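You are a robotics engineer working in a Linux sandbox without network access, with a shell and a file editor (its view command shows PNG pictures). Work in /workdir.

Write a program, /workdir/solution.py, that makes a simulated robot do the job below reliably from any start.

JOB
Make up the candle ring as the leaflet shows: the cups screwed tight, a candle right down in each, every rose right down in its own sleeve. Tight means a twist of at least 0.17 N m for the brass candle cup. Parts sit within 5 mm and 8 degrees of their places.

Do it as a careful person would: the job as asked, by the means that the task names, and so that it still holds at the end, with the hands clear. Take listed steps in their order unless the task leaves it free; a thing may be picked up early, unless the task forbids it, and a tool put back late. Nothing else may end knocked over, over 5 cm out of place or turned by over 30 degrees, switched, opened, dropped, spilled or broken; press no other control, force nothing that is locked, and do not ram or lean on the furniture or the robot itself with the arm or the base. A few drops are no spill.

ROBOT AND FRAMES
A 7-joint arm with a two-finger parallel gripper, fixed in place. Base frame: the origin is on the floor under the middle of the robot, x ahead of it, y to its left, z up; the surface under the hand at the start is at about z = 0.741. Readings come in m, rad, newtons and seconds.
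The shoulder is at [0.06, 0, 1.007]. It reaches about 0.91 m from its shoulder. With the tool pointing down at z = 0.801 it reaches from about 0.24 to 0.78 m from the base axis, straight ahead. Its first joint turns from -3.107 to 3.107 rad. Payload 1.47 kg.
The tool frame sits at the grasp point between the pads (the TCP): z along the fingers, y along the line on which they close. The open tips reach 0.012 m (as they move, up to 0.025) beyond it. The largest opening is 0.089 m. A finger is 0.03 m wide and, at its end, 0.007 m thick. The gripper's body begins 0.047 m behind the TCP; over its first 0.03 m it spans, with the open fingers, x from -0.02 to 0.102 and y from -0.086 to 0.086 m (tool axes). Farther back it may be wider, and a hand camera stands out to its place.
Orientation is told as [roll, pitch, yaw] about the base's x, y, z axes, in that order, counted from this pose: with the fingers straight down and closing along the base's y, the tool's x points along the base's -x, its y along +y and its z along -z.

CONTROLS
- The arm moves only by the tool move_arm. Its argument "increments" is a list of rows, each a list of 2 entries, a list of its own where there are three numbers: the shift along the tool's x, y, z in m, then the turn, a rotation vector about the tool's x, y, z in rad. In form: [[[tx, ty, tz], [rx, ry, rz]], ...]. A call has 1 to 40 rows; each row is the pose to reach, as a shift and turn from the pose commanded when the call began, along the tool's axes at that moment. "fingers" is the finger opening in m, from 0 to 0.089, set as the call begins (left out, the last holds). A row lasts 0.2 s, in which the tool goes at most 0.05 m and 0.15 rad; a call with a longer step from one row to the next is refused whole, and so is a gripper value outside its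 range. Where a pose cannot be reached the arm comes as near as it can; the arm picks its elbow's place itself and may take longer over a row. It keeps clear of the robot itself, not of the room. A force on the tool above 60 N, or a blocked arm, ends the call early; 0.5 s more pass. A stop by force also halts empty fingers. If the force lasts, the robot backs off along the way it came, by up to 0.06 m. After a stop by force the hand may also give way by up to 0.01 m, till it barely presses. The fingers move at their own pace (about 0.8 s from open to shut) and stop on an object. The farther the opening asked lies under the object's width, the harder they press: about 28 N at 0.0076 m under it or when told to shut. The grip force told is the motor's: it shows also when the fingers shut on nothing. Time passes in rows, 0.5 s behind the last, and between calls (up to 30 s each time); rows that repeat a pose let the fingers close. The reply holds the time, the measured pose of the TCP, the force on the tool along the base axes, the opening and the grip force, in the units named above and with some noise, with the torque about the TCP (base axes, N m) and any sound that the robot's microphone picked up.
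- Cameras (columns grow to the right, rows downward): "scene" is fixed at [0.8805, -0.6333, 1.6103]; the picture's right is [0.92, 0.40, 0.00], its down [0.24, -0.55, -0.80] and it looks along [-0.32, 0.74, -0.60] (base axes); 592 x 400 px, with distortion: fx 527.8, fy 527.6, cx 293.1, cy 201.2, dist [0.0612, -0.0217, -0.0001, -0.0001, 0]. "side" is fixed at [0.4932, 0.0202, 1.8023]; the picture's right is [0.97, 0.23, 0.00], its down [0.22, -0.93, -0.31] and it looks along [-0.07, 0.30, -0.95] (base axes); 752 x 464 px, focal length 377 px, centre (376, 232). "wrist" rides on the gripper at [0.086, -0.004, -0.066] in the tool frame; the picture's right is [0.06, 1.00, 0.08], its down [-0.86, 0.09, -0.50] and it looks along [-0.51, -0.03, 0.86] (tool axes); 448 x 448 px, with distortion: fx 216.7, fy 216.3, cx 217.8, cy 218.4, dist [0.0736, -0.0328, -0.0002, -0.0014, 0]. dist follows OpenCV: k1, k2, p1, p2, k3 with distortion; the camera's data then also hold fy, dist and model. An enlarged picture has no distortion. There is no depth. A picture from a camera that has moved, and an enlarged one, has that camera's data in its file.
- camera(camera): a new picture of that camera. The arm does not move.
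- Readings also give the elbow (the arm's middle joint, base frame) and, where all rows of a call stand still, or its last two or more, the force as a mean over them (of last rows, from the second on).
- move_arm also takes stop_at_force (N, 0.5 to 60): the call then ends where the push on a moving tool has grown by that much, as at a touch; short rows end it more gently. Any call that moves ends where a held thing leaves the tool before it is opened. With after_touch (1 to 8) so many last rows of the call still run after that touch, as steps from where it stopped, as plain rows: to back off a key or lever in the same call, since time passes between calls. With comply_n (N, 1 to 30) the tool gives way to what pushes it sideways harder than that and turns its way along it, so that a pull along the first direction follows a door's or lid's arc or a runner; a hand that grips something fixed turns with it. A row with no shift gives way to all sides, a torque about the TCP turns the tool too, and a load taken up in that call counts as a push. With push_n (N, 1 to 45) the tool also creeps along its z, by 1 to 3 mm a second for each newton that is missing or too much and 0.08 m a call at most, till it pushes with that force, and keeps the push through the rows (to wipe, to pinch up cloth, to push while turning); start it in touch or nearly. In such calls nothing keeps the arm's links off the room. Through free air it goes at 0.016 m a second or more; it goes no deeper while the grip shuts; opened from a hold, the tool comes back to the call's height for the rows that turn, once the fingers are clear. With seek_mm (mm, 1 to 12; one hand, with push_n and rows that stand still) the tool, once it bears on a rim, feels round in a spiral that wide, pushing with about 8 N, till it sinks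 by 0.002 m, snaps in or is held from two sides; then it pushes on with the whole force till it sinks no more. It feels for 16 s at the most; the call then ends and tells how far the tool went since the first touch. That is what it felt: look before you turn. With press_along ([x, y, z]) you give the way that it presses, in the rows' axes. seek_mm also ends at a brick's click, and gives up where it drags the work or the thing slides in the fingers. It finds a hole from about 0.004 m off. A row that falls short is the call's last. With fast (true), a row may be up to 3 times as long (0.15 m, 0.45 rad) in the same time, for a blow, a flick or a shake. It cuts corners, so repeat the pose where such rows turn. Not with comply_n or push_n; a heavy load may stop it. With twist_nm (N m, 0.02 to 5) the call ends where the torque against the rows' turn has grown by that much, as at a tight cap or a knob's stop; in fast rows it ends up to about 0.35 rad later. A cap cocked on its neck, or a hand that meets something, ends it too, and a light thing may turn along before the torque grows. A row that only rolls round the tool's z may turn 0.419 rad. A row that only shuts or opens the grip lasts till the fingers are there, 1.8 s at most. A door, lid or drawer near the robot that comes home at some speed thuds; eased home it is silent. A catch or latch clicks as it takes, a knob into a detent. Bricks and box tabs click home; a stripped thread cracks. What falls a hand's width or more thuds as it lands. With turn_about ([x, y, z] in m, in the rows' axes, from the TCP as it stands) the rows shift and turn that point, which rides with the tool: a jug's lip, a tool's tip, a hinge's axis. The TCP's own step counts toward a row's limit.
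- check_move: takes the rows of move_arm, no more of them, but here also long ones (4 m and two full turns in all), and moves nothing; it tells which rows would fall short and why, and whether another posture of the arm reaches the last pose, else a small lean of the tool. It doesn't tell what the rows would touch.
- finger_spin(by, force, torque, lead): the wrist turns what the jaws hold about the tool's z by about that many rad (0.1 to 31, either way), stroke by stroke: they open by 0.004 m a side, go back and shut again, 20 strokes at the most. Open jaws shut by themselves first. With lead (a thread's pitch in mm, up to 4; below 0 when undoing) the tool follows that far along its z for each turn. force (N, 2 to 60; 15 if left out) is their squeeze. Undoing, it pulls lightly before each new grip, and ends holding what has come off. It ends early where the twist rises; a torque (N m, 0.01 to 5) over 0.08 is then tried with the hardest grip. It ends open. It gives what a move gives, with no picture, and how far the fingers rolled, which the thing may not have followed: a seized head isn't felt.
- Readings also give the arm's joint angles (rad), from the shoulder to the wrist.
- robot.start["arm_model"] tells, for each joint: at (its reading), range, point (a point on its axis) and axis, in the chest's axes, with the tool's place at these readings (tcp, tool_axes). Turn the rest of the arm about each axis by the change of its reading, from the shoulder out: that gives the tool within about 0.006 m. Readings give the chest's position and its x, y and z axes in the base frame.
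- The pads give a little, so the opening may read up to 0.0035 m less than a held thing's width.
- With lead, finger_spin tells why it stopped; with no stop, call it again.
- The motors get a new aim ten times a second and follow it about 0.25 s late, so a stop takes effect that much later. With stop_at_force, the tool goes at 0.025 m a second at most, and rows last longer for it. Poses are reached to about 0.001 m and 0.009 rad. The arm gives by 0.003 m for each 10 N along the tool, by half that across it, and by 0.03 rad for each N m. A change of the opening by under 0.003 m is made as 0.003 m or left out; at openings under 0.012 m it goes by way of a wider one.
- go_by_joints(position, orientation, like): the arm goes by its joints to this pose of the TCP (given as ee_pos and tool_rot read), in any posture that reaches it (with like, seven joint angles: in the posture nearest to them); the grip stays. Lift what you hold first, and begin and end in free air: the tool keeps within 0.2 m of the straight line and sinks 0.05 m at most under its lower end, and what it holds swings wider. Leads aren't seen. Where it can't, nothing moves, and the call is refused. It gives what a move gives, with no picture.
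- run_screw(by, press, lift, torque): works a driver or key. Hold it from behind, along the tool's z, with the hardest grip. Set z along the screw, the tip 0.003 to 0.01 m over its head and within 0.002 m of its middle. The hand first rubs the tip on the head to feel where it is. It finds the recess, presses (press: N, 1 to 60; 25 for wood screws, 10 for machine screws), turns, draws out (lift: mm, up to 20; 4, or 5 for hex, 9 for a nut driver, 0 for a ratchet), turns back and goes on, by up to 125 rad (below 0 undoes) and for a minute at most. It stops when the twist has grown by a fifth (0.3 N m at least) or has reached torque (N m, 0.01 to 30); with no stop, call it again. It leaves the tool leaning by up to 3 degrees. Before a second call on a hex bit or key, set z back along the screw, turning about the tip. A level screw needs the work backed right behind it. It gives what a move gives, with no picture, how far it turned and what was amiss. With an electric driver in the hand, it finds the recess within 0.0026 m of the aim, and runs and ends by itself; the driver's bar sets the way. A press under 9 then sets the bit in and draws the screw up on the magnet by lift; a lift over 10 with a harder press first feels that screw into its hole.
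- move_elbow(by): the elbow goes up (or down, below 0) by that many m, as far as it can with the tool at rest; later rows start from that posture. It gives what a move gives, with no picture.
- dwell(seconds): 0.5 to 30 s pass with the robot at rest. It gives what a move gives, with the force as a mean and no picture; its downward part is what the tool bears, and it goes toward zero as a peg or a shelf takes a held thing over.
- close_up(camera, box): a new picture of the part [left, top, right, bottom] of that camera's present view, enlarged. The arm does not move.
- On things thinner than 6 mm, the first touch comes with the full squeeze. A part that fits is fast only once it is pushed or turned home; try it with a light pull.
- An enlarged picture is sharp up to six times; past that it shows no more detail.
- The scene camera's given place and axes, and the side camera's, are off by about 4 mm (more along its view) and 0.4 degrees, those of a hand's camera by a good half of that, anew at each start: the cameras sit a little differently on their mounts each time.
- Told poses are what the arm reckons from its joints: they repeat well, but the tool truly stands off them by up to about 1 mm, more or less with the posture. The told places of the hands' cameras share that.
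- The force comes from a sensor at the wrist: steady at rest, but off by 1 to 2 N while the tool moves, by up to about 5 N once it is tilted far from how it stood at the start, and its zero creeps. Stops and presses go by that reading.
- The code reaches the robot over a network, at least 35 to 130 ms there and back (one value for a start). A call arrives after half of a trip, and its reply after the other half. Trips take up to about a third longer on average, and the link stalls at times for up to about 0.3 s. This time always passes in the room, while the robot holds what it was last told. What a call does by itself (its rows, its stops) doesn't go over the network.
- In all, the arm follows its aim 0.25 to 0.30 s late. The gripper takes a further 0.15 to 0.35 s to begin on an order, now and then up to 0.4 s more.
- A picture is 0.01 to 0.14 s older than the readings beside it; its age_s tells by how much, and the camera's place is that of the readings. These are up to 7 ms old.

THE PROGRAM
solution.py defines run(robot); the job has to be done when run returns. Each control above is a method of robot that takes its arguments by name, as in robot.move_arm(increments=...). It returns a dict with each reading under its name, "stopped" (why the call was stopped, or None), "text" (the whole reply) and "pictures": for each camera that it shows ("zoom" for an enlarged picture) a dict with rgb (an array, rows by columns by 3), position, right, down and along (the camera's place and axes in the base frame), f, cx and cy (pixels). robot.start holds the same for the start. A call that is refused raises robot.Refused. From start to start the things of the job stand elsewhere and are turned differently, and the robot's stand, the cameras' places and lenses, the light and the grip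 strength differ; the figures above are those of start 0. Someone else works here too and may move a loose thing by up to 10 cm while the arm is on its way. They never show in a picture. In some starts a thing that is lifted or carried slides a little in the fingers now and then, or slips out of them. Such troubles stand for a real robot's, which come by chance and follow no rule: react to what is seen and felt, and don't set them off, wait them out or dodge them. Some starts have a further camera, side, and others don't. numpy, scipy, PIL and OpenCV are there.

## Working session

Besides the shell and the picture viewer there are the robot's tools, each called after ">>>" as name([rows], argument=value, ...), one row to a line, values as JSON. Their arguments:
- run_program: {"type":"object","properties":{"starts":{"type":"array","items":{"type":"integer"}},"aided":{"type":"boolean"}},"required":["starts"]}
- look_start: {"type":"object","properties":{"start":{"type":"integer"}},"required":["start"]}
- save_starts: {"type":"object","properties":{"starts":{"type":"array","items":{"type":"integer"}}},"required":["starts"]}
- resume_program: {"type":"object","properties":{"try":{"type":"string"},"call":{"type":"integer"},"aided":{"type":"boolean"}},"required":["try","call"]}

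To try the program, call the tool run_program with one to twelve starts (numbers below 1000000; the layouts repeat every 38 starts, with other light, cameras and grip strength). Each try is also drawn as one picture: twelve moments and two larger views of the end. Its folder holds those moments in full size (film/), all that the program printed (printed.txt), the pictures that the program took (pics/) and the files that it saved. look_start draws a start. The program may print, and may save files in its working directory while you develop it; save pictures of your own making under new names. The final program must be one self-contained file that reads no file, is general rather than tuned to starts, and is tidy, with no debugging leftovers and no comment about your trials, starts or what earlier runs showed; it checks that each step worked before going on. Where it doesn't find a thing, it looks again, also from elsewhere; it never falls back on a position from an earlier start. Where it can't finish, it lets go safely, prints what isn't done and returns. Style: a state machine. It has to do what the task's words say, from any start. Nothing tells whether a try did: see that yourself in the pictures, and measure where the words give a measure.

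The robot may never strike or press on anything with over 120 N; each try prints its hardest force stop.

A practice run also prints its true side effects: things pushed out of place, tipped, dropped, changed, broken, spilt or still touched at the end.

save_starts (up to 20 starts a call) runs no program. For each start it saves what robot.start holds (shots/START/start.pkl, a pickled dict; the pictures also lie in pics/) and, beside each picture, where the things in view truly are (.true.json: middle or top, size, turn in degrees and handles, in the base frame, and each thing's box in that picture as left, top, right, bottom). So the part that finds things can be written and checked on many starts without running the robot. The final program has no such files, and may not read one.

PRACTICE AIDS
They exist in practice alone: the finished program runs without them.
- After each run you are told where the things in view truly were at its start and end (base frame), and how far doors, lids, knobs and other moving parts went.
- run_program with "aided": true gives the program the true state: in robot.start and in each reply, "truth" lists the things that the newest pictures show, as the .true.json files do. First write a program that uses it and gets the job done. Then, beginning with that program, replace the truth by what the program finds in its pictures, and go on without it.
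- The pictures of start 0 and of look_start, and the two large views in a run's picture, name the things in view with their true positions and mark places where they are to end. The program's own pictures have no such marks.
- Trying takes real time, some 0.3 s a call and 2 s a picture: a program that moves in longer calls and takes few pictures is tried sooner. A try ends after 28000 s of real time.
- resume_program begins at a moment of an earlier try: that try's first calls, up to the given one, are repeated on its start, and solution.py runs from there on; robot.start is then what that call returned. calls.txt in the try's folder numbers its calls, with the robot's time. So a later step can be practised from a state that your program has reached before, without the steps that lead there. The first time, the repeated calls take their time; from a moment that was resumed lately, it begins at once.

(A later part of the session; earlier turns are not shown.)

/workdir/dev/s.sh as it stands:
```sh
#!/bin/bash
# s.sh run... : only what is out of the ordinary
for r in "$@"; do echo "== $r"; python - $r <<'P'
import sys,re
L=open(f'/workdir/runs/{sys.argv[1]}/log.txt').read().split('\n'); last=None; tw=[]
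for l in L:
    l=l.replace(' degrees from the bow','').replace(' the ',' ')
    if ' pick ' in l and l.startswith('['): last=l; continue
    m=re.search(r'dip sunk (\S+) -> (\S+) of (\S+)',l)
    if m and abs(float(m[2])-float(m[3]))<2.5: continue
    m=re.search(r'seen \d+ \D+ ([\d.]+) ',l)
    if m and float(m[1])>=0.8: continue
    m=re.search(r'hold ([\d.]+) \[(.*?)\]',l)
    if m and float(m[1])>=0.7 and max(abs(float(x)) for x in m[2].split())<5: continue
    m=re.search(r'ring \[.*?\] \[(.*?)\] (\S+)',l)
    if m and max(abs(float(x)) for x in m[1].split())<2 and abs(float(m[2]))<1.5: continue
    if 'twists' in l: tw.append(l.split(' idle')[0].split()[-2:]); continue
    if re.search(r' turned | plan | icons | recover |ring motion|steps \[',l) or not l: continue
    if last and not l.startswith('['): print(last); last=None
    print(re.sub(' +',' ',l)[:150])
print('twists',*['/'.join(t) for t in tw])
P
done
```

>>> run_program(starts=[38,40,41,42,43,44,46,48,49,50], aided=true)

```text
start 38: the program ran to its end; ended at 1334 s after 851 calls; force stops 0; side effects: none; picture: runs/031_start38/film.png
truly, at the start (base frame, m): 
truly, at the end (base frame, m):

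start 40: the program ran to its end; ended at 1188 s after 775 calls; force stops 0; side effects: none; picture: runs/031_start40/film.png
truly, at the start (base frame, m): vine candle ring middle [0.373, 0.336, 0.765], turned -58.0 degrees; cream taper candle middle [0.561, 0.252, 0.796], turned 44.0 degrees; cream taper candle middle [0.616, 0.203, 0.796], turned -173.0 degrees; cream taper candle middle [0.672, 0.153, 0.796], turned -30.0 degrees; pink rose pick middle [0.195, 0.277, 0.762], turned 141.0 degrees; yellow rose pick middle [0.261, 0.66, 0.762], turned 156.0 degrees; purple rose pick middle [0.131, 0.339, 0.762], turned 166.0 degrees; purple rose pick middle [0.26, 0.47, 0.744], turned -53.0 degrees; yellow rose pick middle [-0.006, 0.623, 0.762], turned 85.0 degrees; pink rose pick middle [0.02, 0.441, 0.762], turned 1.0 degrees; brass candle cup middle [0.41, 0.143, 0.748], turned 77.0 degrees; brass candle cup middle [0.562, 0.138, 0.748], turned -13.0 degrees; brass candle cup middle [0.506, 0.048, 0.748], turned -162.0 degrees; rose pick block middle [0.129, 0.493, 0.744], turned -42.0 degrees
truly, at the end (base frame, m): vine candle ring middle [0.373, 0.336, 0.765], turned -59.0 degrees; cream taper candle middle [0.377, 0.233, 0.854], turned 59.0 degrees; cream taper candle middle [0.463, 0.391, 0.854], turned -143.0 degrees; cream taper candle middle [0.283, 0.387, 0.854], turned 15.0 degrees; pink rose pick middle [0.408, 0.434, 0.807], turned 39.0 degrees; yellow rose pick middle [0.338, 0.433, 0.807], turned 51.0 degrees; purple rose pick middle [0.309, 0.254, 0.807], turned 166.0 degrees; purple rose pick middle [0.274, 0.316, 0.807], turned -91.0 degrees; yellow rose pick middle [0.443, 0.258, 0.807], turned -140.0 degrees; pink rose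 pick middle [0.477, 0.321, 0.807], turned -89.0 degrees; brass candle cup middle [0.463, 0.391, 0.801], turned -173.0 degrees; brass candle cup middle [0.377, 0.233, 0.801], turned 78.0 degrees; brass candle cup middle [0.283, 0.386, 0.801], turned -27.0 degrees; rose pick block middle [0.13, 0.493, 0.744], turned -42.0 degrees

start 41: the program ran to its end; ended at 1345 s after 883 calls; force stops 0; side effects: none; picture: runs/031_start41/film.png
truly, at the start (base frame, m): vine candle ring middle [0.457, -0.159, 0.748], turned 74.0 degrees; cream taper candle middle [0.481, -0.378, 0.78], turned -130.0 degrees; cream taper candle middle [0.454, -0.443, 0.78], turned -86.0 degrees; cream taper candle middle [0.427, -0.509, 0.78], turned 62.0 degrees; pink rose pick middle [0.293, 0.152, 0.732], turned 179.0 degrees; purple rose pick middle [0.369, 0.248, 0.732], turned -50.0 degrees; yellow rose pick middle [0.632, 0.144, 0.732], turned 37.0 degrees; yellow rose pick middle [0.31, 0.241, 0.732], turned -113.0 degrees; purple rose pick middle [0.609, 0.047, 0.732], turned -158.0 degrees; pink rose pick middle [0.312, 0.059, 0.732], turned 90.0 degrees; brass candle cup middle [0.375, -0.38, 0.731], turned -91.0 degrees; brass candle cup middle [0.335, -0.442, 0.731], turned -60.0 degrees; brass candle cup middle [0.347, -0.611, 0.731], turned 42.0 degrees; candle block middle [0.454, -0.443, 0.727], turned -113.0 degrees
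truly, at the end (base frame, m): vine candle ring middle [0.457, -0.159, 0.748], turned 74.0 degrees; cream taper candle middle [0.528, -0.09, 0.839], turned -101.0 degrees; cream taper candle middle [0.36, -0.131, 0.839], turned -56.0 degrees; cream taper candle middle [0.48, -0.256, 0.839], turned 93.0 degrees; pink rose pick middle [0.399, -0.076, 0.792], turned -30.0 degrees; purple rose pick middle [0.411, -0.249, 0.792], turned 140.0 degrees; yellow rose pick middle [0.554, -0.152, 0.792], turned -147.0 degrees; yellow rose pick middle [0.535, -0.217, 0.792], turned 135.0 degrees; purple rose pick middle [0.468, -0.06, 0.792], turned -30.0 degrees; pink rose pick middle [0.365, -0.199, 0.792], turned -164.0 degrees; brass candle cup middle [0.527, -0.09, 0.785], turned 123.0 degrees; brass candle cup middle [0.36, -0.131, 0.785], turned 139.0 degrees; brass candle cup middle [0.479, -0.256, 0.785], turned -119.0 degrees; candle ring leaflet middle [0.753, -0.276, 0.856], turned -99.0 degrees; candle block middle [0.454, -0.443, 0.727], turned -113.0 degrees; chalk paint bottle middle [0.81, 0.11, 0.759], turned -87.0 degrees

start 42: the program ran to its end; ended at 1078 s after 707 calls; force stops 0; side effects: none; picture: runs/031_start42/film.png
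truly, at the start (base frame, m): vine candle ring middle [0.437, -0.036, 0.781], turned -103.0 degrees; cream taper candle middle [0.488, -0.225, 0.819], turned 105.0 degrees; cream taper candle middle [0.506, -0.298, 0.819], turned -105.0 degrees; cream taper candle middle [0.523, -0.371, 0.819], turned -106.0 degrees; pink rose pick middle [0.31, 0.273, 0.757], turned 41.0 degrees; yellow rose pick middle [0.281, 0.352, 0.758], turned 94.0 degrees; purple rose pick middle [0.416, 0.428, 0.758], turned -140.0 degrees; purple rose pick middle [0.532, 0.155, 0.758], turned -111.0 degrees; yellow rose pick middle [0.253, 0.156, 0.758], turned 50.0 degrees; pink rose pick middle [0.476, 0.358, 0.772], turned 179.0 degrees; brass candle cup middle [0.328, -0.198, 0.76], turned 40.0 degrees; brass candle cup middle [0.399, -0.332, 0.76], turned -87.0 degrees; brass candle cup middle [0.228, -0.365, 0.76], turned 77.0 degrees; rose pick block middle [0.41, 0.251, 0.754], turned -96.0 degrees; bath salts jar middle [0.626, 0.437, 0.79], turned -163.0 degrees; boxwood topiary middle [0.679, 0.239, 0.807], turned -9.0 degrees
truly, at the end (base frame, m): vine candle ring middle [0.436, -0.036, 0.781], turned -102.0 degrees; cream taper candle middle [0.367, -0.114, 0.892], turned 105.0 degrees; cream taper candle middle [0.54, -0.059, 0.892], turned -75.0 degrees; cream taper candle middle [0.406, 0.064, 0.892], turned -60.0 degrees; pink rose pick middle [0.531, 0.012, 0.834], turned 135.0 degrees; yellow rose pick middle [0.433, -0.141, 0.834], turned -110.0 degrees; purple rose pick middle [0.332, -0.05, 0.834], turned -82.0 degrees; purple rose pick middle [0.349, 0.021, 0.834], turned -31.0 degrees; yellow rose pick middle [0.477, 0.061, 0.834], turned 67.0 degrees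; pink rose pick middle [0.502, -0.119, 0.834], turned 165.0 degrees; brass candle cup middle [0.367, -0.114, 0.825], turned 48.0 degrees; brass candle cup middle [0.54, -0.059, 0.825], turned -65.0 degrees; brass candle cup middle [0.406, 0.064, 0.825], turned 145.0 degrees; candle ring leaflet middle [0.75, -0.135, 0.882], turned -99.0 degrees; boxwood topiary middle [0.679, 0.239, 0.807], turned -9.0 degrees; rose pick block middle [0.41, 0.251, 0.754], turned -96.0 degrees

start 43: the program ran to its end; ended at 1205 s after 746 calls; force stops 0; side effects: none; picture: runs/031_start43/film.png
truly, at the start (base frame, m): vine candle ring middle [0.491, 0.334, 0.707], turned -24.0 degrees; cream taper candle middle [0.703, 0.301, 0.735], turned 105.0 degrees; cream taper candle middle [0.758, 0.263, 0.735], turned -5.0 degrees; cream taper candle middle [0.814, 0.225, 0.735], turned 63.0 degrees; pink rose pick middle [0.189, 0.404, 0.704], turned 64.0 degrees; yellow rose pick middle [0.078, 0.566, 0.704], turned 174.0 degrees; purple rose pick middle [0.244, 0.586, 0.704], turned 134.0 degrees; purple rose pick middle [0.339, 0.631, 0.704], turned 162.0 degrees; yellow rose pick middle [0.131, 0.438, 0.704], turned -21.0 degrees; pink rose pick middle [0.229, 0.356, 0.704], turned 26.0 degrees; brass candle cup middle [0.655, 0.215, 0.691], turned -99.0 degrees; brass candle cup middle [0.602, 0.152, 0.691], turned -58.0 degrees; brass candle cup middle [0.631, 0.066, 0.691], turned 56.0 degrees; boxwood topiary middle [0.774, 0.088, 0.739], turned -167.0 degrees
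truly, at the end (base frame, m):

start 44: the program ran to its end; ended at 1199 s after 757 calls; force stops 0; side effects: none; picture: runs/031_start44/film.png
truly, at the start (base frame, m): vine candle ring middle [0.425, 0.398, 0.833], turned -31.0 degrees; cream taper candle middle [0.658, 0.331, 0.866], turned 120.0 degrees; cream taper candle middle [0.678, 0.256, 0.866], turned -139.0 degrees; cream taper candle middle [0.697, 0.182, 0.866], turned -133.0 degrees; pink rose pick middle [0.248, 0.343, 0.829], turned 99.0 degrees; yellow rose pick middle [0.164, 0.436, 0.829], turned 61.0 degrees; purple rose pick middle [0.335, 0.67, 0.829], turned -57.0 degrees; purple rose pick middle [0.284, 0.73, 0.829], turned 34.0 degrees; yellow rose pick middle [0.346, 0.588, 0.829], turned -35.0 degrees; pink rose pick middle [-0.01, 0.632, 0.829], turned 134.0 degrees; brass candle cup middle [0.509, 0.236, 0.815], turned 30.0 degrees; brass candle cup middle [0.577, 0.141, 0.815], turned -120.0 degrees; brass candle cup middle [0.563, 0.06, 0.815], turned 7.0 degrees; rose pick block middle [0.188, 0.588, 0.81], turned -46.0 degrees
truly, at the end (base frame, m): vine candle ring middle [0.425, 0.398, 0.833], turned -31.0 degrees; cream taper candle middle [0.318, 0.401, 0.929], turned 151.0 degrees; cream taper candle middle [0.479, 0.306, 0.929], turned -129.0 degrees; cream taper candle middle [0.482, 0.492, 0.929], turned -103.0 degrees; pink rose pick middle [0.529, 0.433, 0.879], turned 114.0 degrees; yellow rose pick middle [0.344, 0.47, 0.879], turned 135.0 degrees; purple rose pick middle [0.407, 0.292, 0.879], turned 168.0 degrees; purple rose pick middle [0.342, 0.332, 0.879], turned -71.0 degrees; yellow rose pick middle [0.527, 0.361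, 0.879], turned -110.0 degrees; pink rose pick middle [0.409, 0.506, 0.879], turned 89.0 degrees; brass candle cup middle [0.318, 0.401, 0.871], turned -166.0 degrees; brass candle cup middle [0.479, 0.305, 0.871], turned 36.0 degrees; brass candle cup middle [0.481, 0.492, 0.871], turned -179.0 degrees; rose pick block middle [0.188, 0.588, 0.81], turned -46.0 degrees; candle ring leaflet middle [0.624, 0.625, 0.934], turned -43.0 degrees; bath salts jar middle [0.06, 0.765, 0.844], turned -129.0 degrees

start 46: the program ran to its end; ended at 1150 s after 763 calls; force stops 0; side effects: none; picture: runs/031_start46/film.png
truly, at the start (base frame, m): vine candle ring middle [0.57, 0.074, 0.771], turned -73.0 degrees; cream taper candle middle [0.668, -0.111, 0.803], turned 55.0 degrees; cream taper candle middle [0.677, -0.182, 0.803], turned -159.0 degrees; cream taper candle middle [0.686, -0.253, 0.803], turned 157.0 degrees; pink rose pick middle [0.678, 0.327, 0.768], turned -63.0 degrees; purple rose pick middle [0.531, 0.43, 0.768], turned 134.0 degrees; yellow rose pick middle [0.519, 0.236, 0.768], turned -6.0 degrees; yellow rose pick middle [0.352, 0.14, 0.768], turned -74.0 degrees; purple rose pick middle [0.37, 0.356, 0.768], turned 63.0 degrees; pink rose pick middle [0.502, 0.543, 0.768], turned 72.0 degrees; brass candle cup middle [0.517, -0.141, 0.754], turned -78.0 degrees; brass candle cup middle [0.542, -0.233, 0.754], turned 9.0 degrees; brass candle cup middle [0.483, -0.331, 0.754], turned -139.0 degrees; rose pick block middle [0.481, 0.351, 0.749], turned -65.0 degrees
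truly, at the end (base frame, m): vine candle ring middle [0.571, 0.072, 0.771], turned -73.0 degrees; cream taper candle middle [0.55, -0.025, 0.862], turned 54.0 degrees; cream taper candle middle [0.669, 0.102, 0.862], turned -130.0 degrees; cream taper candle middle [0.499, 0.142, 0.862], turned -153.0 degrees; pink rose pick middle [0.664, 0.032, 0.815], turned -152.0 degrees; purple rose pick middle [0.56, 0.172, 0.815], turned 13.0 degrees; yellow rose pick middle [0.471, 0.078, 0.815], turned -36.0 degrees; yellow rose pick middle [0.492, 0.013, 0.815], turned -14.0 degrees; purple rose pick middle [0.617, -0.017, 0.815], turned 92.0 degrees; pink rose pick middle [0.628, 0.157, 0.815], turned -18.0 degrees; brass candle cup middle [0.55, -0.025, 0.808], turned 88.0 degrees; brass candle cup middle [0.669, 0.102, 0.808], turned -170.0 degrees; brass candle cup middle [0.499, 0.141, 0.808], turned 73.0 degrees; rose pick block middle [0.481, 0.351, 0.749], turned -65.0 degrees; candle block middle [0.677, -0.182, 0.75], turned -83.0 degrees

start 48: the program ran to its end; ended at 1262 s after 864 calls; force stops 0; side effects: none; picture: runs/031_start48/film.png
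truly, at the start (base frame, m): vine candle ring middle [0.419, -0.119, 0.718], turned -108.0 degrees; cream taper candle middle [0.428, -0.312, 0.748], turned 133.0 degrees; cream taper candle middle [0.433, -0.377, 0.748], turned -89.0 degrees; cream taper candle middle [0.438, -0.443, 0.748], turned 72.0 degrees; pink rose pick middle [0.327, 0.311, 0.701], turned -1.0 degrees; yellow rose pick middle [0.296, 0.15, 0.701], turned 38.0 degrees; purple rose pick middle [0.501, 0.108, 0.701], turned 89.0 degrees; purple rose pick middle [0.24, -0.071, 0.701], turned 168.0 degrees; yellow rose pick middle [0.246, 0.073, 0.701], turned -83.0 degrees; pink rose pick middle [0.515, 0.233, 0.701], turned -170.0 degrees; brass candle cup middle [0.273, -0.294, 0.701], turned 12.0 degrees; brass candle cup middle [0.329, -0.296, 0.701], turned -138.0 degrees; brass candle cup middle [0.35, -0.392, 0.701], turned -20.0 degrees; candle block middle [0.433, -0.377, 0.698], turned -86.0 degrees
truly, at the end (base frame, m): vine candle ring middle [0.417, -0.118, 0.718], turned -108.0 degrees; cream taper candle middle [0.349, -0.18, 0.806], turned 148.0 degrees; cream taper candle middle [0.506, -0.147, 0.806], turned -59.0 degrees; cream taper candle middle [0.4, -0.028, 0.806], turned 117.0 degrees; pink rose pick middle [0.467, -0.197, 0.76], turned 105.0 degrees; yellow rose pick middle [0.404, -0.21, 0.76], turned -44.0 degrees; purple rose pick middle [0.345, -0.062, 0.76], turned -22.0 degrees; purple rose pick middle [0.327, -0.121, 0.76], turned 119.0 degrees; yellow rose pick middle [0.463, -0.038, 0.76], turned -30.0 degrees; pink rose pick middle [0.504, -0.085, 0.76], turned -15.0 degrees; brass candle cup middle [0.349, -0.18, 0.753], turned 60.0 degrees; brass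 candle cup middle [0.506, -0.148, 0.753], turned -76.0 degrees; brass candle cup middle [0.4, -0.028, 0.753], turned 57.0 degrees; candle block middle [0.433, -0.377, 0.698], turned -86.0 degrees; candle ring leaflet middle [0.675, -0.163, 0.821], turned -87.0 degrees

start 49: the program ran to its end; ended at 1551 s after 1007 calls; force stops 0; side effects: none; picture: runs/031_start49/film.png
truly, at the start (base frame, m): vine candle ring middle [0.482, 0.27, 0.705], turned -62.0 degrees; cream taper candle middle [0.695, 0.121, 0.74], turned 26.0 degrees; cream taper candle middle [0.723, 0.054, 0.74], turned 128.0 degrees; cream taper candle middle [0.752, -0.013, 0.74], turned -133.0 degrees; pink rose pick middle [0.287, 0.677, 0.685], turned 127.0 degrees; yellow rose pick middle [0.117, 0.481, 0.685], turned -119.0 degrees; purple rose pick middle [0.433, 0.457, 0.685], turned -21.0 degrees; purple rose pick middle [0.397, 0.589, 0.685], turned 45.0 degrees; yellow rose pick middle [0.241, 0.319, 0.685], turned -51.0 degrees; pink rose pick middle [0.195, 0.426, 0.685], turned -80.0 degrees; brass candle cup middle [0.535, 0.07, 0.686], turned 72.0 degrees; brass candle cup middle [0.501, -0.036, 0.686], turned -65.0 degrees; brass candle cup middle [0.572, -0.045, 0.686], turned 46.0 degrees; candle block middle [0.723, 0.054, 0.682], turned -67.0 degrees
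truly, at the end (base frame, m): vine candle ring middle [0.482, 0.269, 0.705], turned -62.0 degrees; cream taper candle middle [0.48, 0.167, 0.805], turned 45.0 degrees; cream taper candle middle [0.574, 0.317, 0.805], turned 158.0 degrees; cream taper candle middle [0.397, 0.324, 0.805], turned -88.0 degrees; pink rose pick middle [0.522, 0.364, 0.753], turned 105.0 degrees; yellow rose pick middle [0.546, 0.188, 0.753], turned -150.0 degrees; purple rose pick middle [0.382, 0.255, 0.753], turned 29.0 degrees; purple rose pick middle [0.416, 0.194, 0.753], turned -45.0 degrees; yellow rose pick middle [0.451, 0.366, 0.753], turned 29.0 degrees; pink rose pick middle [0.584, 0.247, 0.753], turned 180.0 degrees; brass candle cup middle [0.574, 0.317, 0.745], turned -73.0 degrees; brass candle cup middle [0.479, 0.167, 0.745], turned 133.0 degrees; brass candle cup middle [0.397, 0.324, 0.745], turned -85.0 degrees; candle ring leaflet middle [0.65, 0.535, 0.796], turned -47.0 degrees; rose pick block middle [0.275, 0.49, 0.681], turned -40.0 degrees

start 50: the program ran to its end; ended at 1152 s after 778 calls; force stops 0; side effects: none; picture: runs/031_start50/film.png
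truly, at the start (base frame, m): vine candle ring middle [0.42, -0.172, 0.737], turned -103.0 degrees; cream taper candle middle [0.404, -0.394, 0.77], turned -131.0 degrees; cream taper candle middle [0.392, -0.474, 0.77], turned 21.0 degrees; cream taper candle middle [0.381, -0.554, 0.77], turned -64.0 degrees; pink rose pick middle [0.325, 0.147, 0.733], turned -130.0 degrees; purple rose pick middle [0.254, 0.001, 0.733], turned 163.0 degrees; yellow rose pick middle [0.619, 0.05, 0.733], turned 46.0 degrees; yellow rose pick middle [0.232, -0.15, 0.733], turned -60.0 degrees; purple rose pick middle [0.362, 0.257, 0.733], turned 132.0 degrees; pink rose pick middle [0.46, 0.292, 0.733], turned 131.0 degrees; brass candle cup middle [0.289, -0.377, 0.719], turned 83.0 degrees; brass candle cup middle [0.254, -0.429, 0.719], turned 94.0 degrees; brass candle cup middle [0.252, -0.515, 0.719], turned 61.0 degrees; candle block middle [0.392, -0.474, 0.715], turned -98.0 degrees; candle ring leaflet middle [0.75, -0.211, 0.834], turned -110.0 degrees; tumbler middle [0.55, -0.502, 0.746], turned 177.0 degrees
truly, at the end (base frame, m): vine candle ring middle [0.419, -0.172, 0.737], turned -103.0 degrees; cream taper candle middle [0.344, -0.256, 0.832], turned -118.0 degrees; cream taper candle middle [0.532, -0.197, 0.832], turned 50.0 degrees; cream taper candle middle [0.387, -0.064, 0.832], turned -19.0 degrees; pink rose pick middle [0.49, -0.263, 0.782], turned 110.0 degrees; purple rose pick middle [0.465, -0.069, 0.783], turned 164.0 degrees; yellow rose pick middle [0.308, -0.186, 0.782], turned -59.0 degrees; yellow rose pick middle [0.325, -0.111, 0.782], turned -45.0 degrees; purple rose pick middle [0.417, -0.285, 0.783], turned 28.0 degrees;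 pink rose pick middle [0.521, -0.119, 0.783], turned 70.0 degrees; brass candle cup middle [0.344, -0.256, 0.775], turned 65.0 degrees; brass candle cup middle [0.531, -0.197, 0.775], turned 106.0 degrees; brass candle cup middle [0.387, -0.064, 0.775], turned -2.0 degrees; candle ring leaflet middle [0.75, -0.211, 0.834], turned -110.0 degrees; tumbler middle [0.55, -0.502, 0.746], turned 177.0 degrees; candle block middle [0.392, -0.474, 0.715], turned -98.0 degrees
```

```bash
cd /workdir && dev/s.sh $(ls runs | grep ^031) | grep -v -e "^ steps" -e "survey" -e "finish" -e "review .*None"
```

```text
== 031_start38
[239 pick 383s] cup at 180 slant 0 cost 0.69
pick: fingers did not shut on cup
[459 lay_down 714s] pink rose at 140
[518 pick 785s] pink rose at 140 slant 50 cost 2.84
 dip sunk -0.9 -> -0.9 of 23.5 off [0.3 0.2]
[553 lay_down 836s] pink rose at 220
[816 pick 1128s] candle at 300 slant 0 cost 0.53
The candle ring is made up.
twists 46/44 45/43 48/48
== 031_start40
[526 nudge 776s] purple rose at 340
[595 lay_down 877s] purple rose at 340
[681 pick 989s] candle at 60 slant 0 cost 0.68
 hold 0.57 [0. 0. 0.] [-0. 0. -1.] 0.0187
[736 pick 1051s] candle at 300 slant 0 cost 0.47
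 NOT SHOWN 775 purple rose
The candle ring is made up.
twists 58/57 70/68 56/52
== 031_start41
[460 lay_down 695s] pink rose at 220
[549 pick 797s] purple rose at 100 slant 40 cost 2.60
 dip sunk -1.5 -> -1.5 of 22.8 off [0.2 0.2]
[591 lay_down 853s] purple rose at 260
[647 pick 934s] purple rose at 260 slant 40 cost 2.41
 hold 0.77 [ 0.8 -5.6 0.2] [-0.64 0.05 -0.77] 0.0376
 hold 0.64 [ 0.1 -5.7 0.1] [-0.63 0.05 -0.77] 0.0376
 dip sunk 0.6 -> 0.6 of 22.8 off [-0.9 -0.2]
 dip sunk 0.1 -> 0.1 of 22.8 off [ 0.4 -0.4]
 seek [ 1.5 -8.4 -33.1] sight [-0.89 -0.23 -0.39] sunk 33.2
insert: purple rose passed beside its sleeve
 hold 0.73 [ 0.1 6.7 -0.4] [-0.64 -0.02 -0.77] 0.0376
 hold 1.0 [ 0.6 6.6 -0.1] [-0.64 -0.01 -0.77] 0.0376
 dip sunk 2.9 -> 2.9 of 22.8 off [ 0. -0.4]
 dip sunk 0.7 -> 0.7 of 22.8 off [-0.2 -0.6]
 seek [ 0.8 2.4 -23.9] sight [-0.02 0.92 -0.4 ] sunk 24.6
[715 pick 1016s] yellow rose at 20 slant 50 cost 2.79
 dip sunk 0.4 -> 0.4 of 22.8 off [ 0.3 -0.6]
 dip sunk 0.1 -> 0.1 of 22.8 off [0.4 0.4]
 seek [ -1.2 -0.2 -24.2] sight [-0.51 0.82 -0.26] sunk 24.3
[841 pick 1154s] candle at 300 slant 0 cost 0.78
 NOT SHOWN 877 pink rose
 NOT SHOWN 877 yellow rose
The candle ring is made up.
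twists 30/30 42/40 40/39
== 031_start42
[667 pick 950s] candle at 300 slant 0 cost 0.55
 dip sunk 23.1 -> 23.1 of 26.4 off [-0.2 0. ]
 pressed 10 23.3
 pressed 20 23.2
The candle ring is made up.
twists 35/33 38/38 46/42
== 031_start43
 seen 156 purple rose 0.56 [0.2429 0.5863 0.7194] [0. 0.02 1. ]
 seen 171 candle 0.0 [0.659 0.4925 0.6948] [-0.8 0.6 -0.09]
 seen 176 candle 0.0 [ 0.1112 -0.0069 0.7459] [0.19 0.93 0.3 ]
 seen 181 candle 0.0 [0.4871 0.6506 0.718 ] [-0.37 -0.34 -0.87]
 seen 186 candle 0.0 [0.0522 0.0477 0.7422] [0.93 0.16 0.34]
 seen 191 candle 0.0 [0.5634 0.593 0.7106] [-0.11 0.01 -0.99]
[630 pick 961s] candle at 180 slant 10 cost 0.86
choose: no loose candle was found
[705 pick 1048s] candle at 300 slant -20 cost 1.18
The candle ring is made up.
twists 42/38 31/30 30/31
== 031_start44
[233 pick 435s] cup at 180 slant 0 cost 0.53
pick: cup slipped out of fingers
[719 pick 1101s] candle at 300 slant 0 cost 0.52
 NOT SHOWN 757 yellow rose
 NOT SHOWN 757 yellow rose
The candle ring is made up.
twists 29/30 36/38 33/31
== 031_start46
 seen 131 yellow rose 0.67 [0.52 0.2356 0.7878] [ 0.01 -0. 1. ]
 seen 156 purple rose 0.57 [0.5319 0.4297 0.7888] [ 0.01 -0. 1. ]
[360 pick 573s] cup at 300 slant 0 cost 0.62
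 NOT SHOWN 365 cup
pick: cup is no longer where it was
[553 pick 827s] purple rose at 100 slant 30 cost 0.30
 ring [100 60 100 60] [2.4 0.9 0.4] -0.69 res 1.4
[580 pick 859s] purple rose at 260 slant 30 cost 0.96
 ring [260 340 300 20 260 340 300] [-4.1 -1.8 -1.2] 0.7 res 0.8
[609 pick 897s] yellow rose at 20 slant 30 cost 0.66
 ring [ 20 340 60 20 60] [2.7 0.6 0.6] -0.07 res 0.9
[662 pick 956s] candle at 60 slant 0 cost 0.53
 hold 0.6 [0. 0. 0.] [-0. 0. -1.] 0.0185
[687 pick 986s] candle at 180 slant 0 cost 0.52
 dip sunk 1.0 -> 1.0 of 21.8 off [1. 0.1]
[721 pick 1022s] candle at 300 slant 0 cost 0.52
 dip sunk 0.5 -> 0.5 of 21.8 off [0.6 0.3]
 NOT SHOWN 763 pink rose
The candle ring is made up.
twists 34/32 34/32 40/40
== 031_start48
[277 pick 432s] cup at 180 slant 0 cost 0.51
 ring [140 180] [ 0.3 2.1 -0.1] -1.24 res 0.4
[558 lay_down 828s] yellow rose at 260
[681 lay_down 993s] purple rose at 340
[822 pick 1155s] candle at 300 slant 0 cost 0.50
 NOT SHOWN 855 purple rose
The candle ring is made up.
twists 35/33 31/32 30/29
== 031_start49
[167 pick 276s] cup at 60 slant 0 cost 1.26
 NOT SHOWN 172 cup
pick: cup is no longer where it was
[509 lay_down 805s] pink rose at 140
[603 lay_down 936s] pink rose at 220
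[723 pick 1074s] yellow rose at 260 slant 55 cost 4.26
 ring [ 20 300] [-0.5 2. 0.2] 0.09 res 0.3
[753 pick 1106s] purple rose at 20 slant 55 cost 4.65
 dip sunk -1.1 -> -1.1 of 25.4 off [0.1 0.4]
[804 lay_down 1163s] purple rose at 340
[892 pick 1267s] candle at 60 slant 0 cost 0.78
 dip sunk 19.3 -> 19.3 of 23.8 off [ 0.4 -0.2]
 pressed 10 19.5
 pressed 20 19.6
[959 pick 1341s] candle at 300 slant 0 cost 0.55
The candle ring is made up.
twists 34/32 34/32 42/37
== 031_start50
[241 pick 441s] cup at 180 slant 0 cost 0.60
 ring [140 220 180] [ 0.2 2.4 -0. ] -0.23 res 0.7
[319 pick 559s] cup at 300 slant -10 cost 2.13
reach_cup: hand finds no way there
reach_cup: hand finds no way there
[677 pick 999s] candle at 60 slant 0 cost 0.57
 dip sunk 19.9 -> 19.9 of 22.4 off [ 0. -0.7]
[736 pick 1063s] candle at 300 slant 0 cost 0.61
The candle ring is made up.
twists 82/81 57/49 49/45
```

```bash
cd /workdir && df -h . | tail -1 && ls && ls runs | tail -20 && wc -l src/* && cat mk.sh
```

```text
/dev/vda        252G   38G   44G  47% /
dev
mk.sh
mont.py
old
pics
runs
shots
solution.py
src
start0
summ.py
v
028_start8
029_start13
029_start14
029_start15
029_start16
029_start17
029_start18
029_start19
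029_start9
030_start16
031_start38
031_start40
031_start41
031_start42
031_start43
031_start44
031_start46
031_start48
031_start49
031_start50
   190 src/10_geometry.py
   306 src/20_arm.py
   137 src/30_outline.py
   227 src/40_ring.py
   478 src/50_parts.py
   115 src/60_room.py
    77 src/65_leaflet.py
   219 src/70_scout.py
   138 src/80_planner.py
   468 src/90_job.py
  2355 total
#!/bin/bash
# mk.sh [state pickle]  : dev build;  mk.sh final : clean build
cd /workdir; rm -f dev/resume.txt
if [ "$1" = final ]; then cat src/*.py | grep -v '#D$' > solution.py; else cat src/*.py dev/spy.py dev/hook.py > solution.py; [ -n "$1" ] && realpath $1 > dev/resume.txt; fi
python -c "import ast;ast.parse(open('/workdir/solution.py').read())"
```

```bash
cd /workdir && cat src/90_job.py
```

```text
# ---------------------------------------------------------------- the job

class Step:
    """One part of a name that belongs at one seat of the ring."""

    def __init__(self, name, angle):
        self.name, self.angle = name, angle
        self.part, self.tight = None, False

    @property
    def done(self):
        return self.part is not None and (self.tight or self.name != "cup")

    def __str__(self):
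        return f"the {self.name} at {self.angle / DEG:.0f} degrees from the bow"


class Job:
    """The state machine. Each state does one thing, checks it and returns the next state."""

    TIGHT = 0.17  # N m, as the task asks
    TIGHTEN_TO = 0.29
    PATIENCE = 8  # setbacks in a row; three times as many in all

    def __init__(self, robot):
        self.room = Room(robot.start["ee_pos"][2] - 0.12)
        self.arm = Arm(robot, self.room)
        self.scout, self.planner = Scout(self.arm), Planner(self.arm)
        self.steps, self.step = [], None
        self.stances, self.stance, self.parking = [], None, None
        self.setbacks = self.all_setbacks = self.offers = 0
        self.idle_twist, self.reviewed = 0.0, False

    @property
    def ring(self):
        return self.room.ring

    @property
    def held(self):
        return self.arm.load.held(self.arm.place, self.arm.tool)

    @property
    def mouth(self):
        """Where the held part's foot meets its seat."""
        return self.ring.seat(self.step.angle, self.held.MOUTH)

    @property
    def entry(self):
        """How far the held part should slide into its seat."""
        return self.held.ENTRY * self.ring.tall

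    @property
    def sunk(self):
        """How far the held part is into its seat."""
        return self.mouth[2] - self.held.foot[2]

    @property
    def spent(self):
        return self.setbacks >= self.PATIENCE or self.all_setbacks >= 3 * self.PATIENCE

    def run(self):
        state = self.find_ring
        while state is not None:
            state = self.enter(state)

    def enter(self, state):
        try:
            return state()
        except (Trouble, *SENSELESS) as trouble:
            print(f"{state.__name__}: {trouble}")
            self.setbacks += 1
            self.all_setbacks += 1
            if state == self.give_up:
                return self.finish
            return self.recover if self.setbacks < self.PATIENCE + 4 else self.give_up

    # -- states: looking and planning

    def find_ring(self):
        self.scout.search_ring()
        self.scout.measure_ring()
        return self.survey

    def survey(self):
        self.scout.survey()
        return self.find_parts if self.steps else self.read_leaflet

    def read_leaflet(self):
        order, roses = self.scout.read_leaflet()
        for name in order:
            angles = Ring.SLEEVES[np.array(roses) == name] if name in roses else Ring.STUDS
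            self.steps += [Step(name, angle) for angle in angles]
        print("   steps", order, roses)  #D
        return self.find_parts

    def find_parts(self):
        """Finds the loose parts. One that has dropped into a right seat stays there."""
        self.scout.find_parts([step.name for step in self.steps if step.part is None])
        for step, part in itertools.product(self.steps, self.room.parts):
            if step.part is None and part.name == step.name and norm(part.foot - self.seated(part, step).foot) < 0.005:
                step.part, part.seated = part, True
        return self.choose

    def choose(self):
        """Takes up the leaflet's next step, and picks the part and the grip for it."""
        self.step = next((step for step in self.steps if not step.done), None)
        self.stance = self.parking = None
        if self.step is None:
            return self.review
        if self.spent:
            return self.give_up
        if self.step.part is not None:
            return self.reach_cup
        loose = [part for part in self.room.parts if part.name == self.step.name and not part.seated]
        if not loose:
            raise Trouble(f"no loose {self.step.name} was found")
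        loose = [part for part in loose if self.ring.distance(part.centre) < 0.025 < part.bottom - self.ring.table] or loose
        plans = [self.planner.for_both(self.planner.holds(part), part, self.seated(part)) for part in loose]
        if any(plans):
            self.stances = min(filter(None, plans), key=lambda stances: stances[0].cost)
            return self.pick
        for self.stances, self.parking in filter(None, map(self.planner.detour, loose)):
            self.setbacks += 1
            return self.pick
        for self.stances in filter(None, map(self.planner.shoves, loose)):
            self.setbacks += 1
            return self.nudge
        self.room.forget(*loose)
        raise Trouble(f"no {self.step.name} can be gripped as it lies")

    def review(self):
        """Looks the finished ring over; a part that is not in its seat is done again."""
        ring = self.ring
        self.arm.withdraw()
        self.arm.fingers(WIDE_OPEN)
        views = self.scout.close_views(ring.centre + 0.04 * UP, 1.5 * ring.radius, 0.36)
        for step in self.steps:
            part = step.part
            if step.name != "cup" and not any(part.shows_in(view) for view in views):
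                print("   review doubts", step)  #D
                seen = self.scout.inspect([copy.copy(part)])
                if seen is None or norm(seen.centre - part.centre) > 0.008:
                    self.room.forget(part)
                    step.part = None
        if not all(step.done for step in self.steps):
            raise Trouble("not every part is seen in its seat")
        self.reviewed = True
        return self.finish

    # -- states: moving a part

    def pick(self):
        arm = self.arm
        hold = self.hover(self.stances).hold
        part, arm.last_held = hold.part, hold.part.centre
        try:
            if not part.shows_in(arm.picture(part.centre, 0.06)):
                raise Trouble(f"the {part.name} is no longer where it was")
            self.descend()
            self.grip(hold)
        finally:
            self.room.forget(part)
        hold.note(part, arm.place, arm.tool)
        hold.centre[1] = 0.0
        arm.load, part.gripped, self.offers = hold, True, 0
        self.room.spots.append(part.centre)
        if arm.feel(arm.place + HOVER * UP, force=12):
            raise Trouble(f"the {part.name} does not come up freely")
        return self.carry if self.parking is None else self.lay_down

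    def carry(self):
        self.offers += 1
        self.hover(self.planner.stances([self.arm.load], self.seated(self.held)))
        return self.line_up

    def line_up(self):
        """Sights the seat from two places, and brings the part's foot just over it."""
        arm, seat, radius = self.arm, self.ring.seat(self.step.angle), 0.09 * self.ring.wide
        self.look_at_hold()
        self.set_foot(self.mouth + 0.045 * UP)
        place, tool = arm.place, arm.tool
        shifts = np.array([(0.045, 0.01), (-0.045, 0.01), (0.03, 0.04), (-0.03, 0.04), (0.0, 0.02)])
        arm.go_to_best(place + shifts @ [tool[:, 1], UP], [tool] * len(shifts), -50 * np.abs(shifts[:, 0]), 0.005)
        views = [arm.picture(seat, radius)]
        arm.line(place, step=0.015)
        if not self.scout.follow_ring(views + [arm.picture(seat, radius)], self.step.angle):
            raise Trouble("the ring is no longer where it was")
        self.set_foot(self.mouth + 0.015 * UP)
        return self.insert

    def insert(self):
        """Lowers the foot into the seat. If it lands on the rim, the height of the touch tells
        how far it was misjudged along the line of sight."""
        sight = self.look_at_hold()
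        if not self.dip(sight):
            self.rejudge(np.clip(self.sunk * sight[2] / (sight[2] ** 2 + 0.06), -0.007, 0.007) * sight)
            if not self.dip(sight):
                before = self.held.foot  #D
                self.arm.press(4, seek_mm=5)
                print("   seek", ((self.held.foot - before) * 1000).round(1), "sight", sight.round(2), "sunk", round(self.sunk * 1000, 1))  #D
                self.sink(sight)
        return self.press_home

    def press_home(self):
        name, entry = self.step.name, self.entry
        for force in (10, 20):
            if entry / 2 < self.sunk < entry - 0.003:
                self.arm.press(force, comply_n=2)
                print("   pressed", force, round(self.sunk * 1000, 1))  #D
        if abs(self.sunk - entry) > 0.0025 + entry / 7:
            raise Trouble(f"the {name} went {self.sunk * 1000:.0f} mm down, not {entry * 1000:.0f} mm")
        return self.let_go

    def let_go(self):
        """Leaves the part in its seat and sees that it stays there."""
        part = self.seated(self.held)
        self.room.move_ring((self.held.foot - part.foot) * [0.5, 0.5, 0.0])
        part = self.seated(part)
        part.seated, part.gripped = True, False
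        self.release()
        self.room.parts.append(part)
        if not part.shows_in(self.look_at_ring()):
            self.room.forget(part)
            raise Trouble(f"the {part.name} did not stay in its seat")
        self.step.part, self.setbacks = part, 0
        return self.choose

    def nudge(self):
        """Pushes a part that no grip can get at into the open."""
        arm, stance = self.arm, self.hover(self.stances)
        part = stance.hold.part
        self.room.forget(part)
        self.planner.shunned.append(stance)
        self.descend()
        goal = at_height(part.centre, arm.place[2])
        arm.feel(goal + 0.015 * unit(goal - arm.place), force=6, step=0.003)
        arm.line(arm.place + HOVER * UP, step=0.01)
        return self.survey

    def put_aside(self):
        """Finds a place on the table for a part that cannot be seated as it is held."""
        for self.parking in self.planner.parkings(self.held):
            if self.planner.stances([self.arm.load], self.parking):
                return self.lay_down
        raise Trouble(f"there is no place to put the {self.held.name} down")

    def lay_down(self):
        arm = self.arm
        stance = self.hover(self.planner.stances([arm.load], self.parking))
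        arm.feel(stance.place + 0.012 * UP, stance.tool, force=3)
        if not arm.feel(stance.place - 0.04 * UP, force=3, step=0.0015):
            raise Trouble(f"the {self.held.name} did not meet the table")
        self.release()
        arm.withdraw()
        return self.survey

    # -- states: screwing a cup

    def reach_cup(self):
        """Sets the open fingers squarely about a cup that sits on its pin."""
        cup = self.step.part
        holds = [hold for hold in self.planner.holds(cup) if hold.slant == 0]
        stance = self.hover(self.planner.stances(holds, cup))
        before = cup.centre
        if not cup.shows_in(self.look_at_ring()):
            self.room.forget(cup)
            self.step.part = None
            raise Trouble("the cup is no longer on its pin")
        thread = (cup.MOUTH - cup.ENTRY - cup.REST) * cup.tall
        self.stance = stance._replace(place=stance.place + cup.centre - before + thread * UP)
        self.descend()
        self.idle_twist = self.arm.twist(4)
        return self.screw

    def screw(self):
        """Turns the cup down its thread, stroke by stroke, until the twist rises."""
        arm, turned = self.arm, 0.0
        while turned < 45:
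            self.wind_back()
            arc = arm.free_roll(1, self.stance.opening, [self.step.part])
            if arm.roll(arc, push_n=3, twist_nm=0.1):
                print("   turned", round(turned, 1), "+ of", round(arc, 1))  #D
                return self.tighten
            turned += max(arc, 0.5)
        raise Trouble("the cup does not get tight")

    def tighten(self):
        """Turns on in small steps until two readings in a row show the twist wanted."""
        arm, twists = self.arm, [0.0]
        while len(twists) < 120 and min(twists[-2:]) < self.TIGHTEN_TO:
            if arm.free_roll(1, arm.opening, [self.step.part]) == 0:
                self.wind_back()
            arm.roll(0.013 * (twists[-1] < self.TIGHTEN_TO))
            twists.append(arm.torque[2] - self.idle_twist)
        print("   twists", *np.int32(np.round(np.array(twists[1:]) * 100)), "idle", self.idle_twist)  #D
        if np.minimum(twists[1:], twists[:-1]).max() < 1.25 * self.TIGHT:
            raise Trouble("the cup does not get tight")
        self.step.tight, self.setbacks = True, 0
        self.room.move_ring((arm.place - self.step.part.centre) * [1, 1, 0])
        self.release()
        self.look_at_ring()
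        return self.choose

    # -- states: setbacks and the end

    def recover(self):
        """Gets the hand clear, then tries another way or takes a fresh look."""
        arm = self.arm
        if self.stance is not None:
            self.planner.shunned.append(self.stance)
            if arm.load is None:
                arm.fingers(self.stance.opening)
            self.stance = None
        arm.withdraw()
        if arm.load is not None:
            return self.put_aside if self.spent or self.offers >= 2 or self.parking is not None else self.carry
        if self.spent:
            return self.give_up
        return self.survey if self.steps else self.find_ring

    def give_up(self):
        """Sets down whatever is still held, and lifts the hand clear."""
        arm = self.arm
        if arm.load is not None:
            arm.load = None
            arm.feel(at_height(arm.place, self.room.floor), force=3)
            arm.fingers(arm.opening + 0.012)
        arm.feel(arm.place + 2 * HOVER * UP, force=8, step=0.01)
        return self.finish

    def finish(self):
        left = [str(step) for step in self.steps if not step.done] + ["the last check" if self.steps else "the whole job"]
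        print("The candle ring is made up." if self.reviewed else "Not done: " + "; ".join(left))
        return None

    # -- helpers

    def seated(self, part, step=None):
        """The part as it would stand right down in a step's seat."""
        return part.posed(self.ring.seat((step or self.step).angle, part.REST + part.CENTRE), UP)

    def hover(self, stances):
        """Goes to just above the first of these stances that the arm can get to."""
        arm, unlike = self.arm, []
        for stance in stances:
            if len(unlike) < 6 and all(norm(turn_vector(stance.tool @ other.tool.T)) > 0.2 for other in unlike):
                unlike.append(stance)
        for height, self.stance in itertools.product((HOVER, 2 * HOVER), unlike):
            if arm.load is None:
                arm.fingers(self.stance.opening)
            if arm.travel(self.stance.place + height * UP, self.stance.tool):
                if height > HOVER and arm.feel(self.stance.place + HOVER * UP):
                    break
                return self.stance
        self.planner.shunned += unlike
        raise Trouble("the hand finds no way there")

    def descend(self):
        arm, stance = self.arm, self.stance
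        if arm.feel(stance.place, stance.tool) and norm(arm.place - stance.place) > 0.003:
            raise Trouble(f"the hand met something on its way down to the {stance.hold.part.name}")
        arm.settle(stance.place)

    def grip(self, hold):
        self.arm.fingers(0.0)
        if abs(self.arm.opening - hold.width) > 0.001 + 0.2 * hold.width:
            raise Trouble(f"the fingers did not shut on the {hold.part.name}")

    def release(self):
        arm = self.arm
        arm.load = None
        arm.fingers(max(self.stance.opening, arm.opening + 0.008))
        arm.line(arm.place + HOVER * UP, step=0.01)

    def wind_back(self):
        """Takes a new grip on the cup with the wrist turned back as far as it is free to."""
        arm, stance = self.arm, self.stance
        arm.fingers(stance.opening)
        arm.line(at_height(arm.place, stance.place[2]), attitude(bearing(arm.tool[:, 0])))
        arm.roll(-arm.free_roll(-1, stance.opening, [self.step.part]), 0.4)
        self.grip(stance.hold)

    def look_at_hold(self):
        """Sees how the part sits in the fingers, and tells the line of sight to its foot.

        That it has slid is only believed once it shows against a second background.
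        """
        arm, shifts = self.arm, [np.zeros(3)]
        for _ in range(4):
            view = arm.picture(self.held.at(0.025), 0.05)
            part = self.held
            share = part.measure_in_hand(view, arm.tool)
            if norm(part.foot - self.held.foot) > 0.002 or share < 0.8:  #D
                print("   hold", round(share, 2), ((part.foot - self.held.foot) @ arm.tool * 1000).round(1), (part.axis @ arm.tool).round(2), arm.opening)  #D
            if share > part.PLAIN:
                shift = part.foot - self.held.foot
                if norm(shifts - shift).min() < 0.002:
                    arm.load.note(part, arm.place, arm.tool)
                    return unit(part.foot - view.eye)
                shifts.append(shift)
            arm.line(arm.place + 0.012 * UP)
        raise Trouble(f"the {part.name} is not seen as it should sit in the fingers")

    def look_at_ring(self):
        view = self.arm.picture(self.ring.seat(self.step.angle, 0.085), 0.09 * self.ring.wide)
        self.scout.follow_ring([view], self.step.angle)
        return view

    def set_foot(self, point):
        """Holds the part upright with its foot at this point."""
        arm = self.arm
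        tool = swing(self.held.axis, UP) @ arm.tool
        if arm.feel(point - arm.load.held(np.zeros(3), tool).foot, tool, force=6):
            raise Trouble(f"the {self.held.name} met something on its way to the seat")

    def rejudge(self, shift):
        """Takes the held part to be this far from where it was thought to be."""
        self.arm.load.centre += shift @ self.arm.tool

    def lower_to(self, depth):
        return self.arm.feel(self.arm.place + (self.sunk - depth) * UP, force=3, step=0.0015)

    def yields_to_push(self):
        before = self.sunk
        self.arm.press(4)
        return self.sunk > before + 0.001

    def look_at_stem(self, sight):
        """Makes sure that a stem, which is part way down, is in its sleeve and not beside it."""
        side = self.held.beside(self.arm.picture(self.mouth, 0.025), self.mouth)
        if side:
            self.arm.line(self.arm.place + 0.03 * UP, step=0.01)
            self.rejudge(side * 0.008 * sight / norm(sight[:2]))
            raise Trouble(f"the {self.held.name} passed beside its sleeve")

    def dip(self, sight):
        """Lowers the foot onto the seat, pushes lightly, and tells whether it went in."""
        arm = self.arm
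        if self.sunk > -0.006:
            arm.line(arm.place + (self.sunk + 0.006) * UP)
        self.set_foot(self.mouth + 0.006 * UP)
        arm.settle(arm.place + self.mouth - self.held.foot)
        if self.lower_to(self.entry / 3) and not self.yields_to_push():
            print("   dip sunk %.1f -> %.1f of %.1f" % (self.sunk * 1000, self.sunk * 1000, self.entry * 1000), "off", ((self.held.foot - self.mouth)[:2] * 1000).round(1))  #D
            return False
        self.sink(sight)
        return self.sunk > self.entry / 2

    def sink(self, sight):
        """Lowers a foot that is past the rim as far as it goes under a light push."""
        arm, entry = self.arm, self.entry
        if self.sunk > entry / 3 + 0.001:
            arm.line(arm.place + (self.sunk - entry / 3) * UP)
        if isinstance(self.held, Rose) and self.sunk > entry / 4:
            self.look_at_stem(sight)
        for _ in range(3):
            if not self.lower_to(entry + 0.008):
                raise Trouble(f"the {self.held.name} did not meet its seat")
            first = self.sunk  #D
            if not self.yields_to_push() or self.sunk > entry - 0.001:
                break
        print("   dip sunk %.1f -> %.1f of %.1f" % (first * 1000, self.sunk * 1000, entry * 1000), "off", ((self.held.foot - self.mouth)[:2] * 1000).round(1))  #D


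def run(robot):
    Job(robot).run()
```

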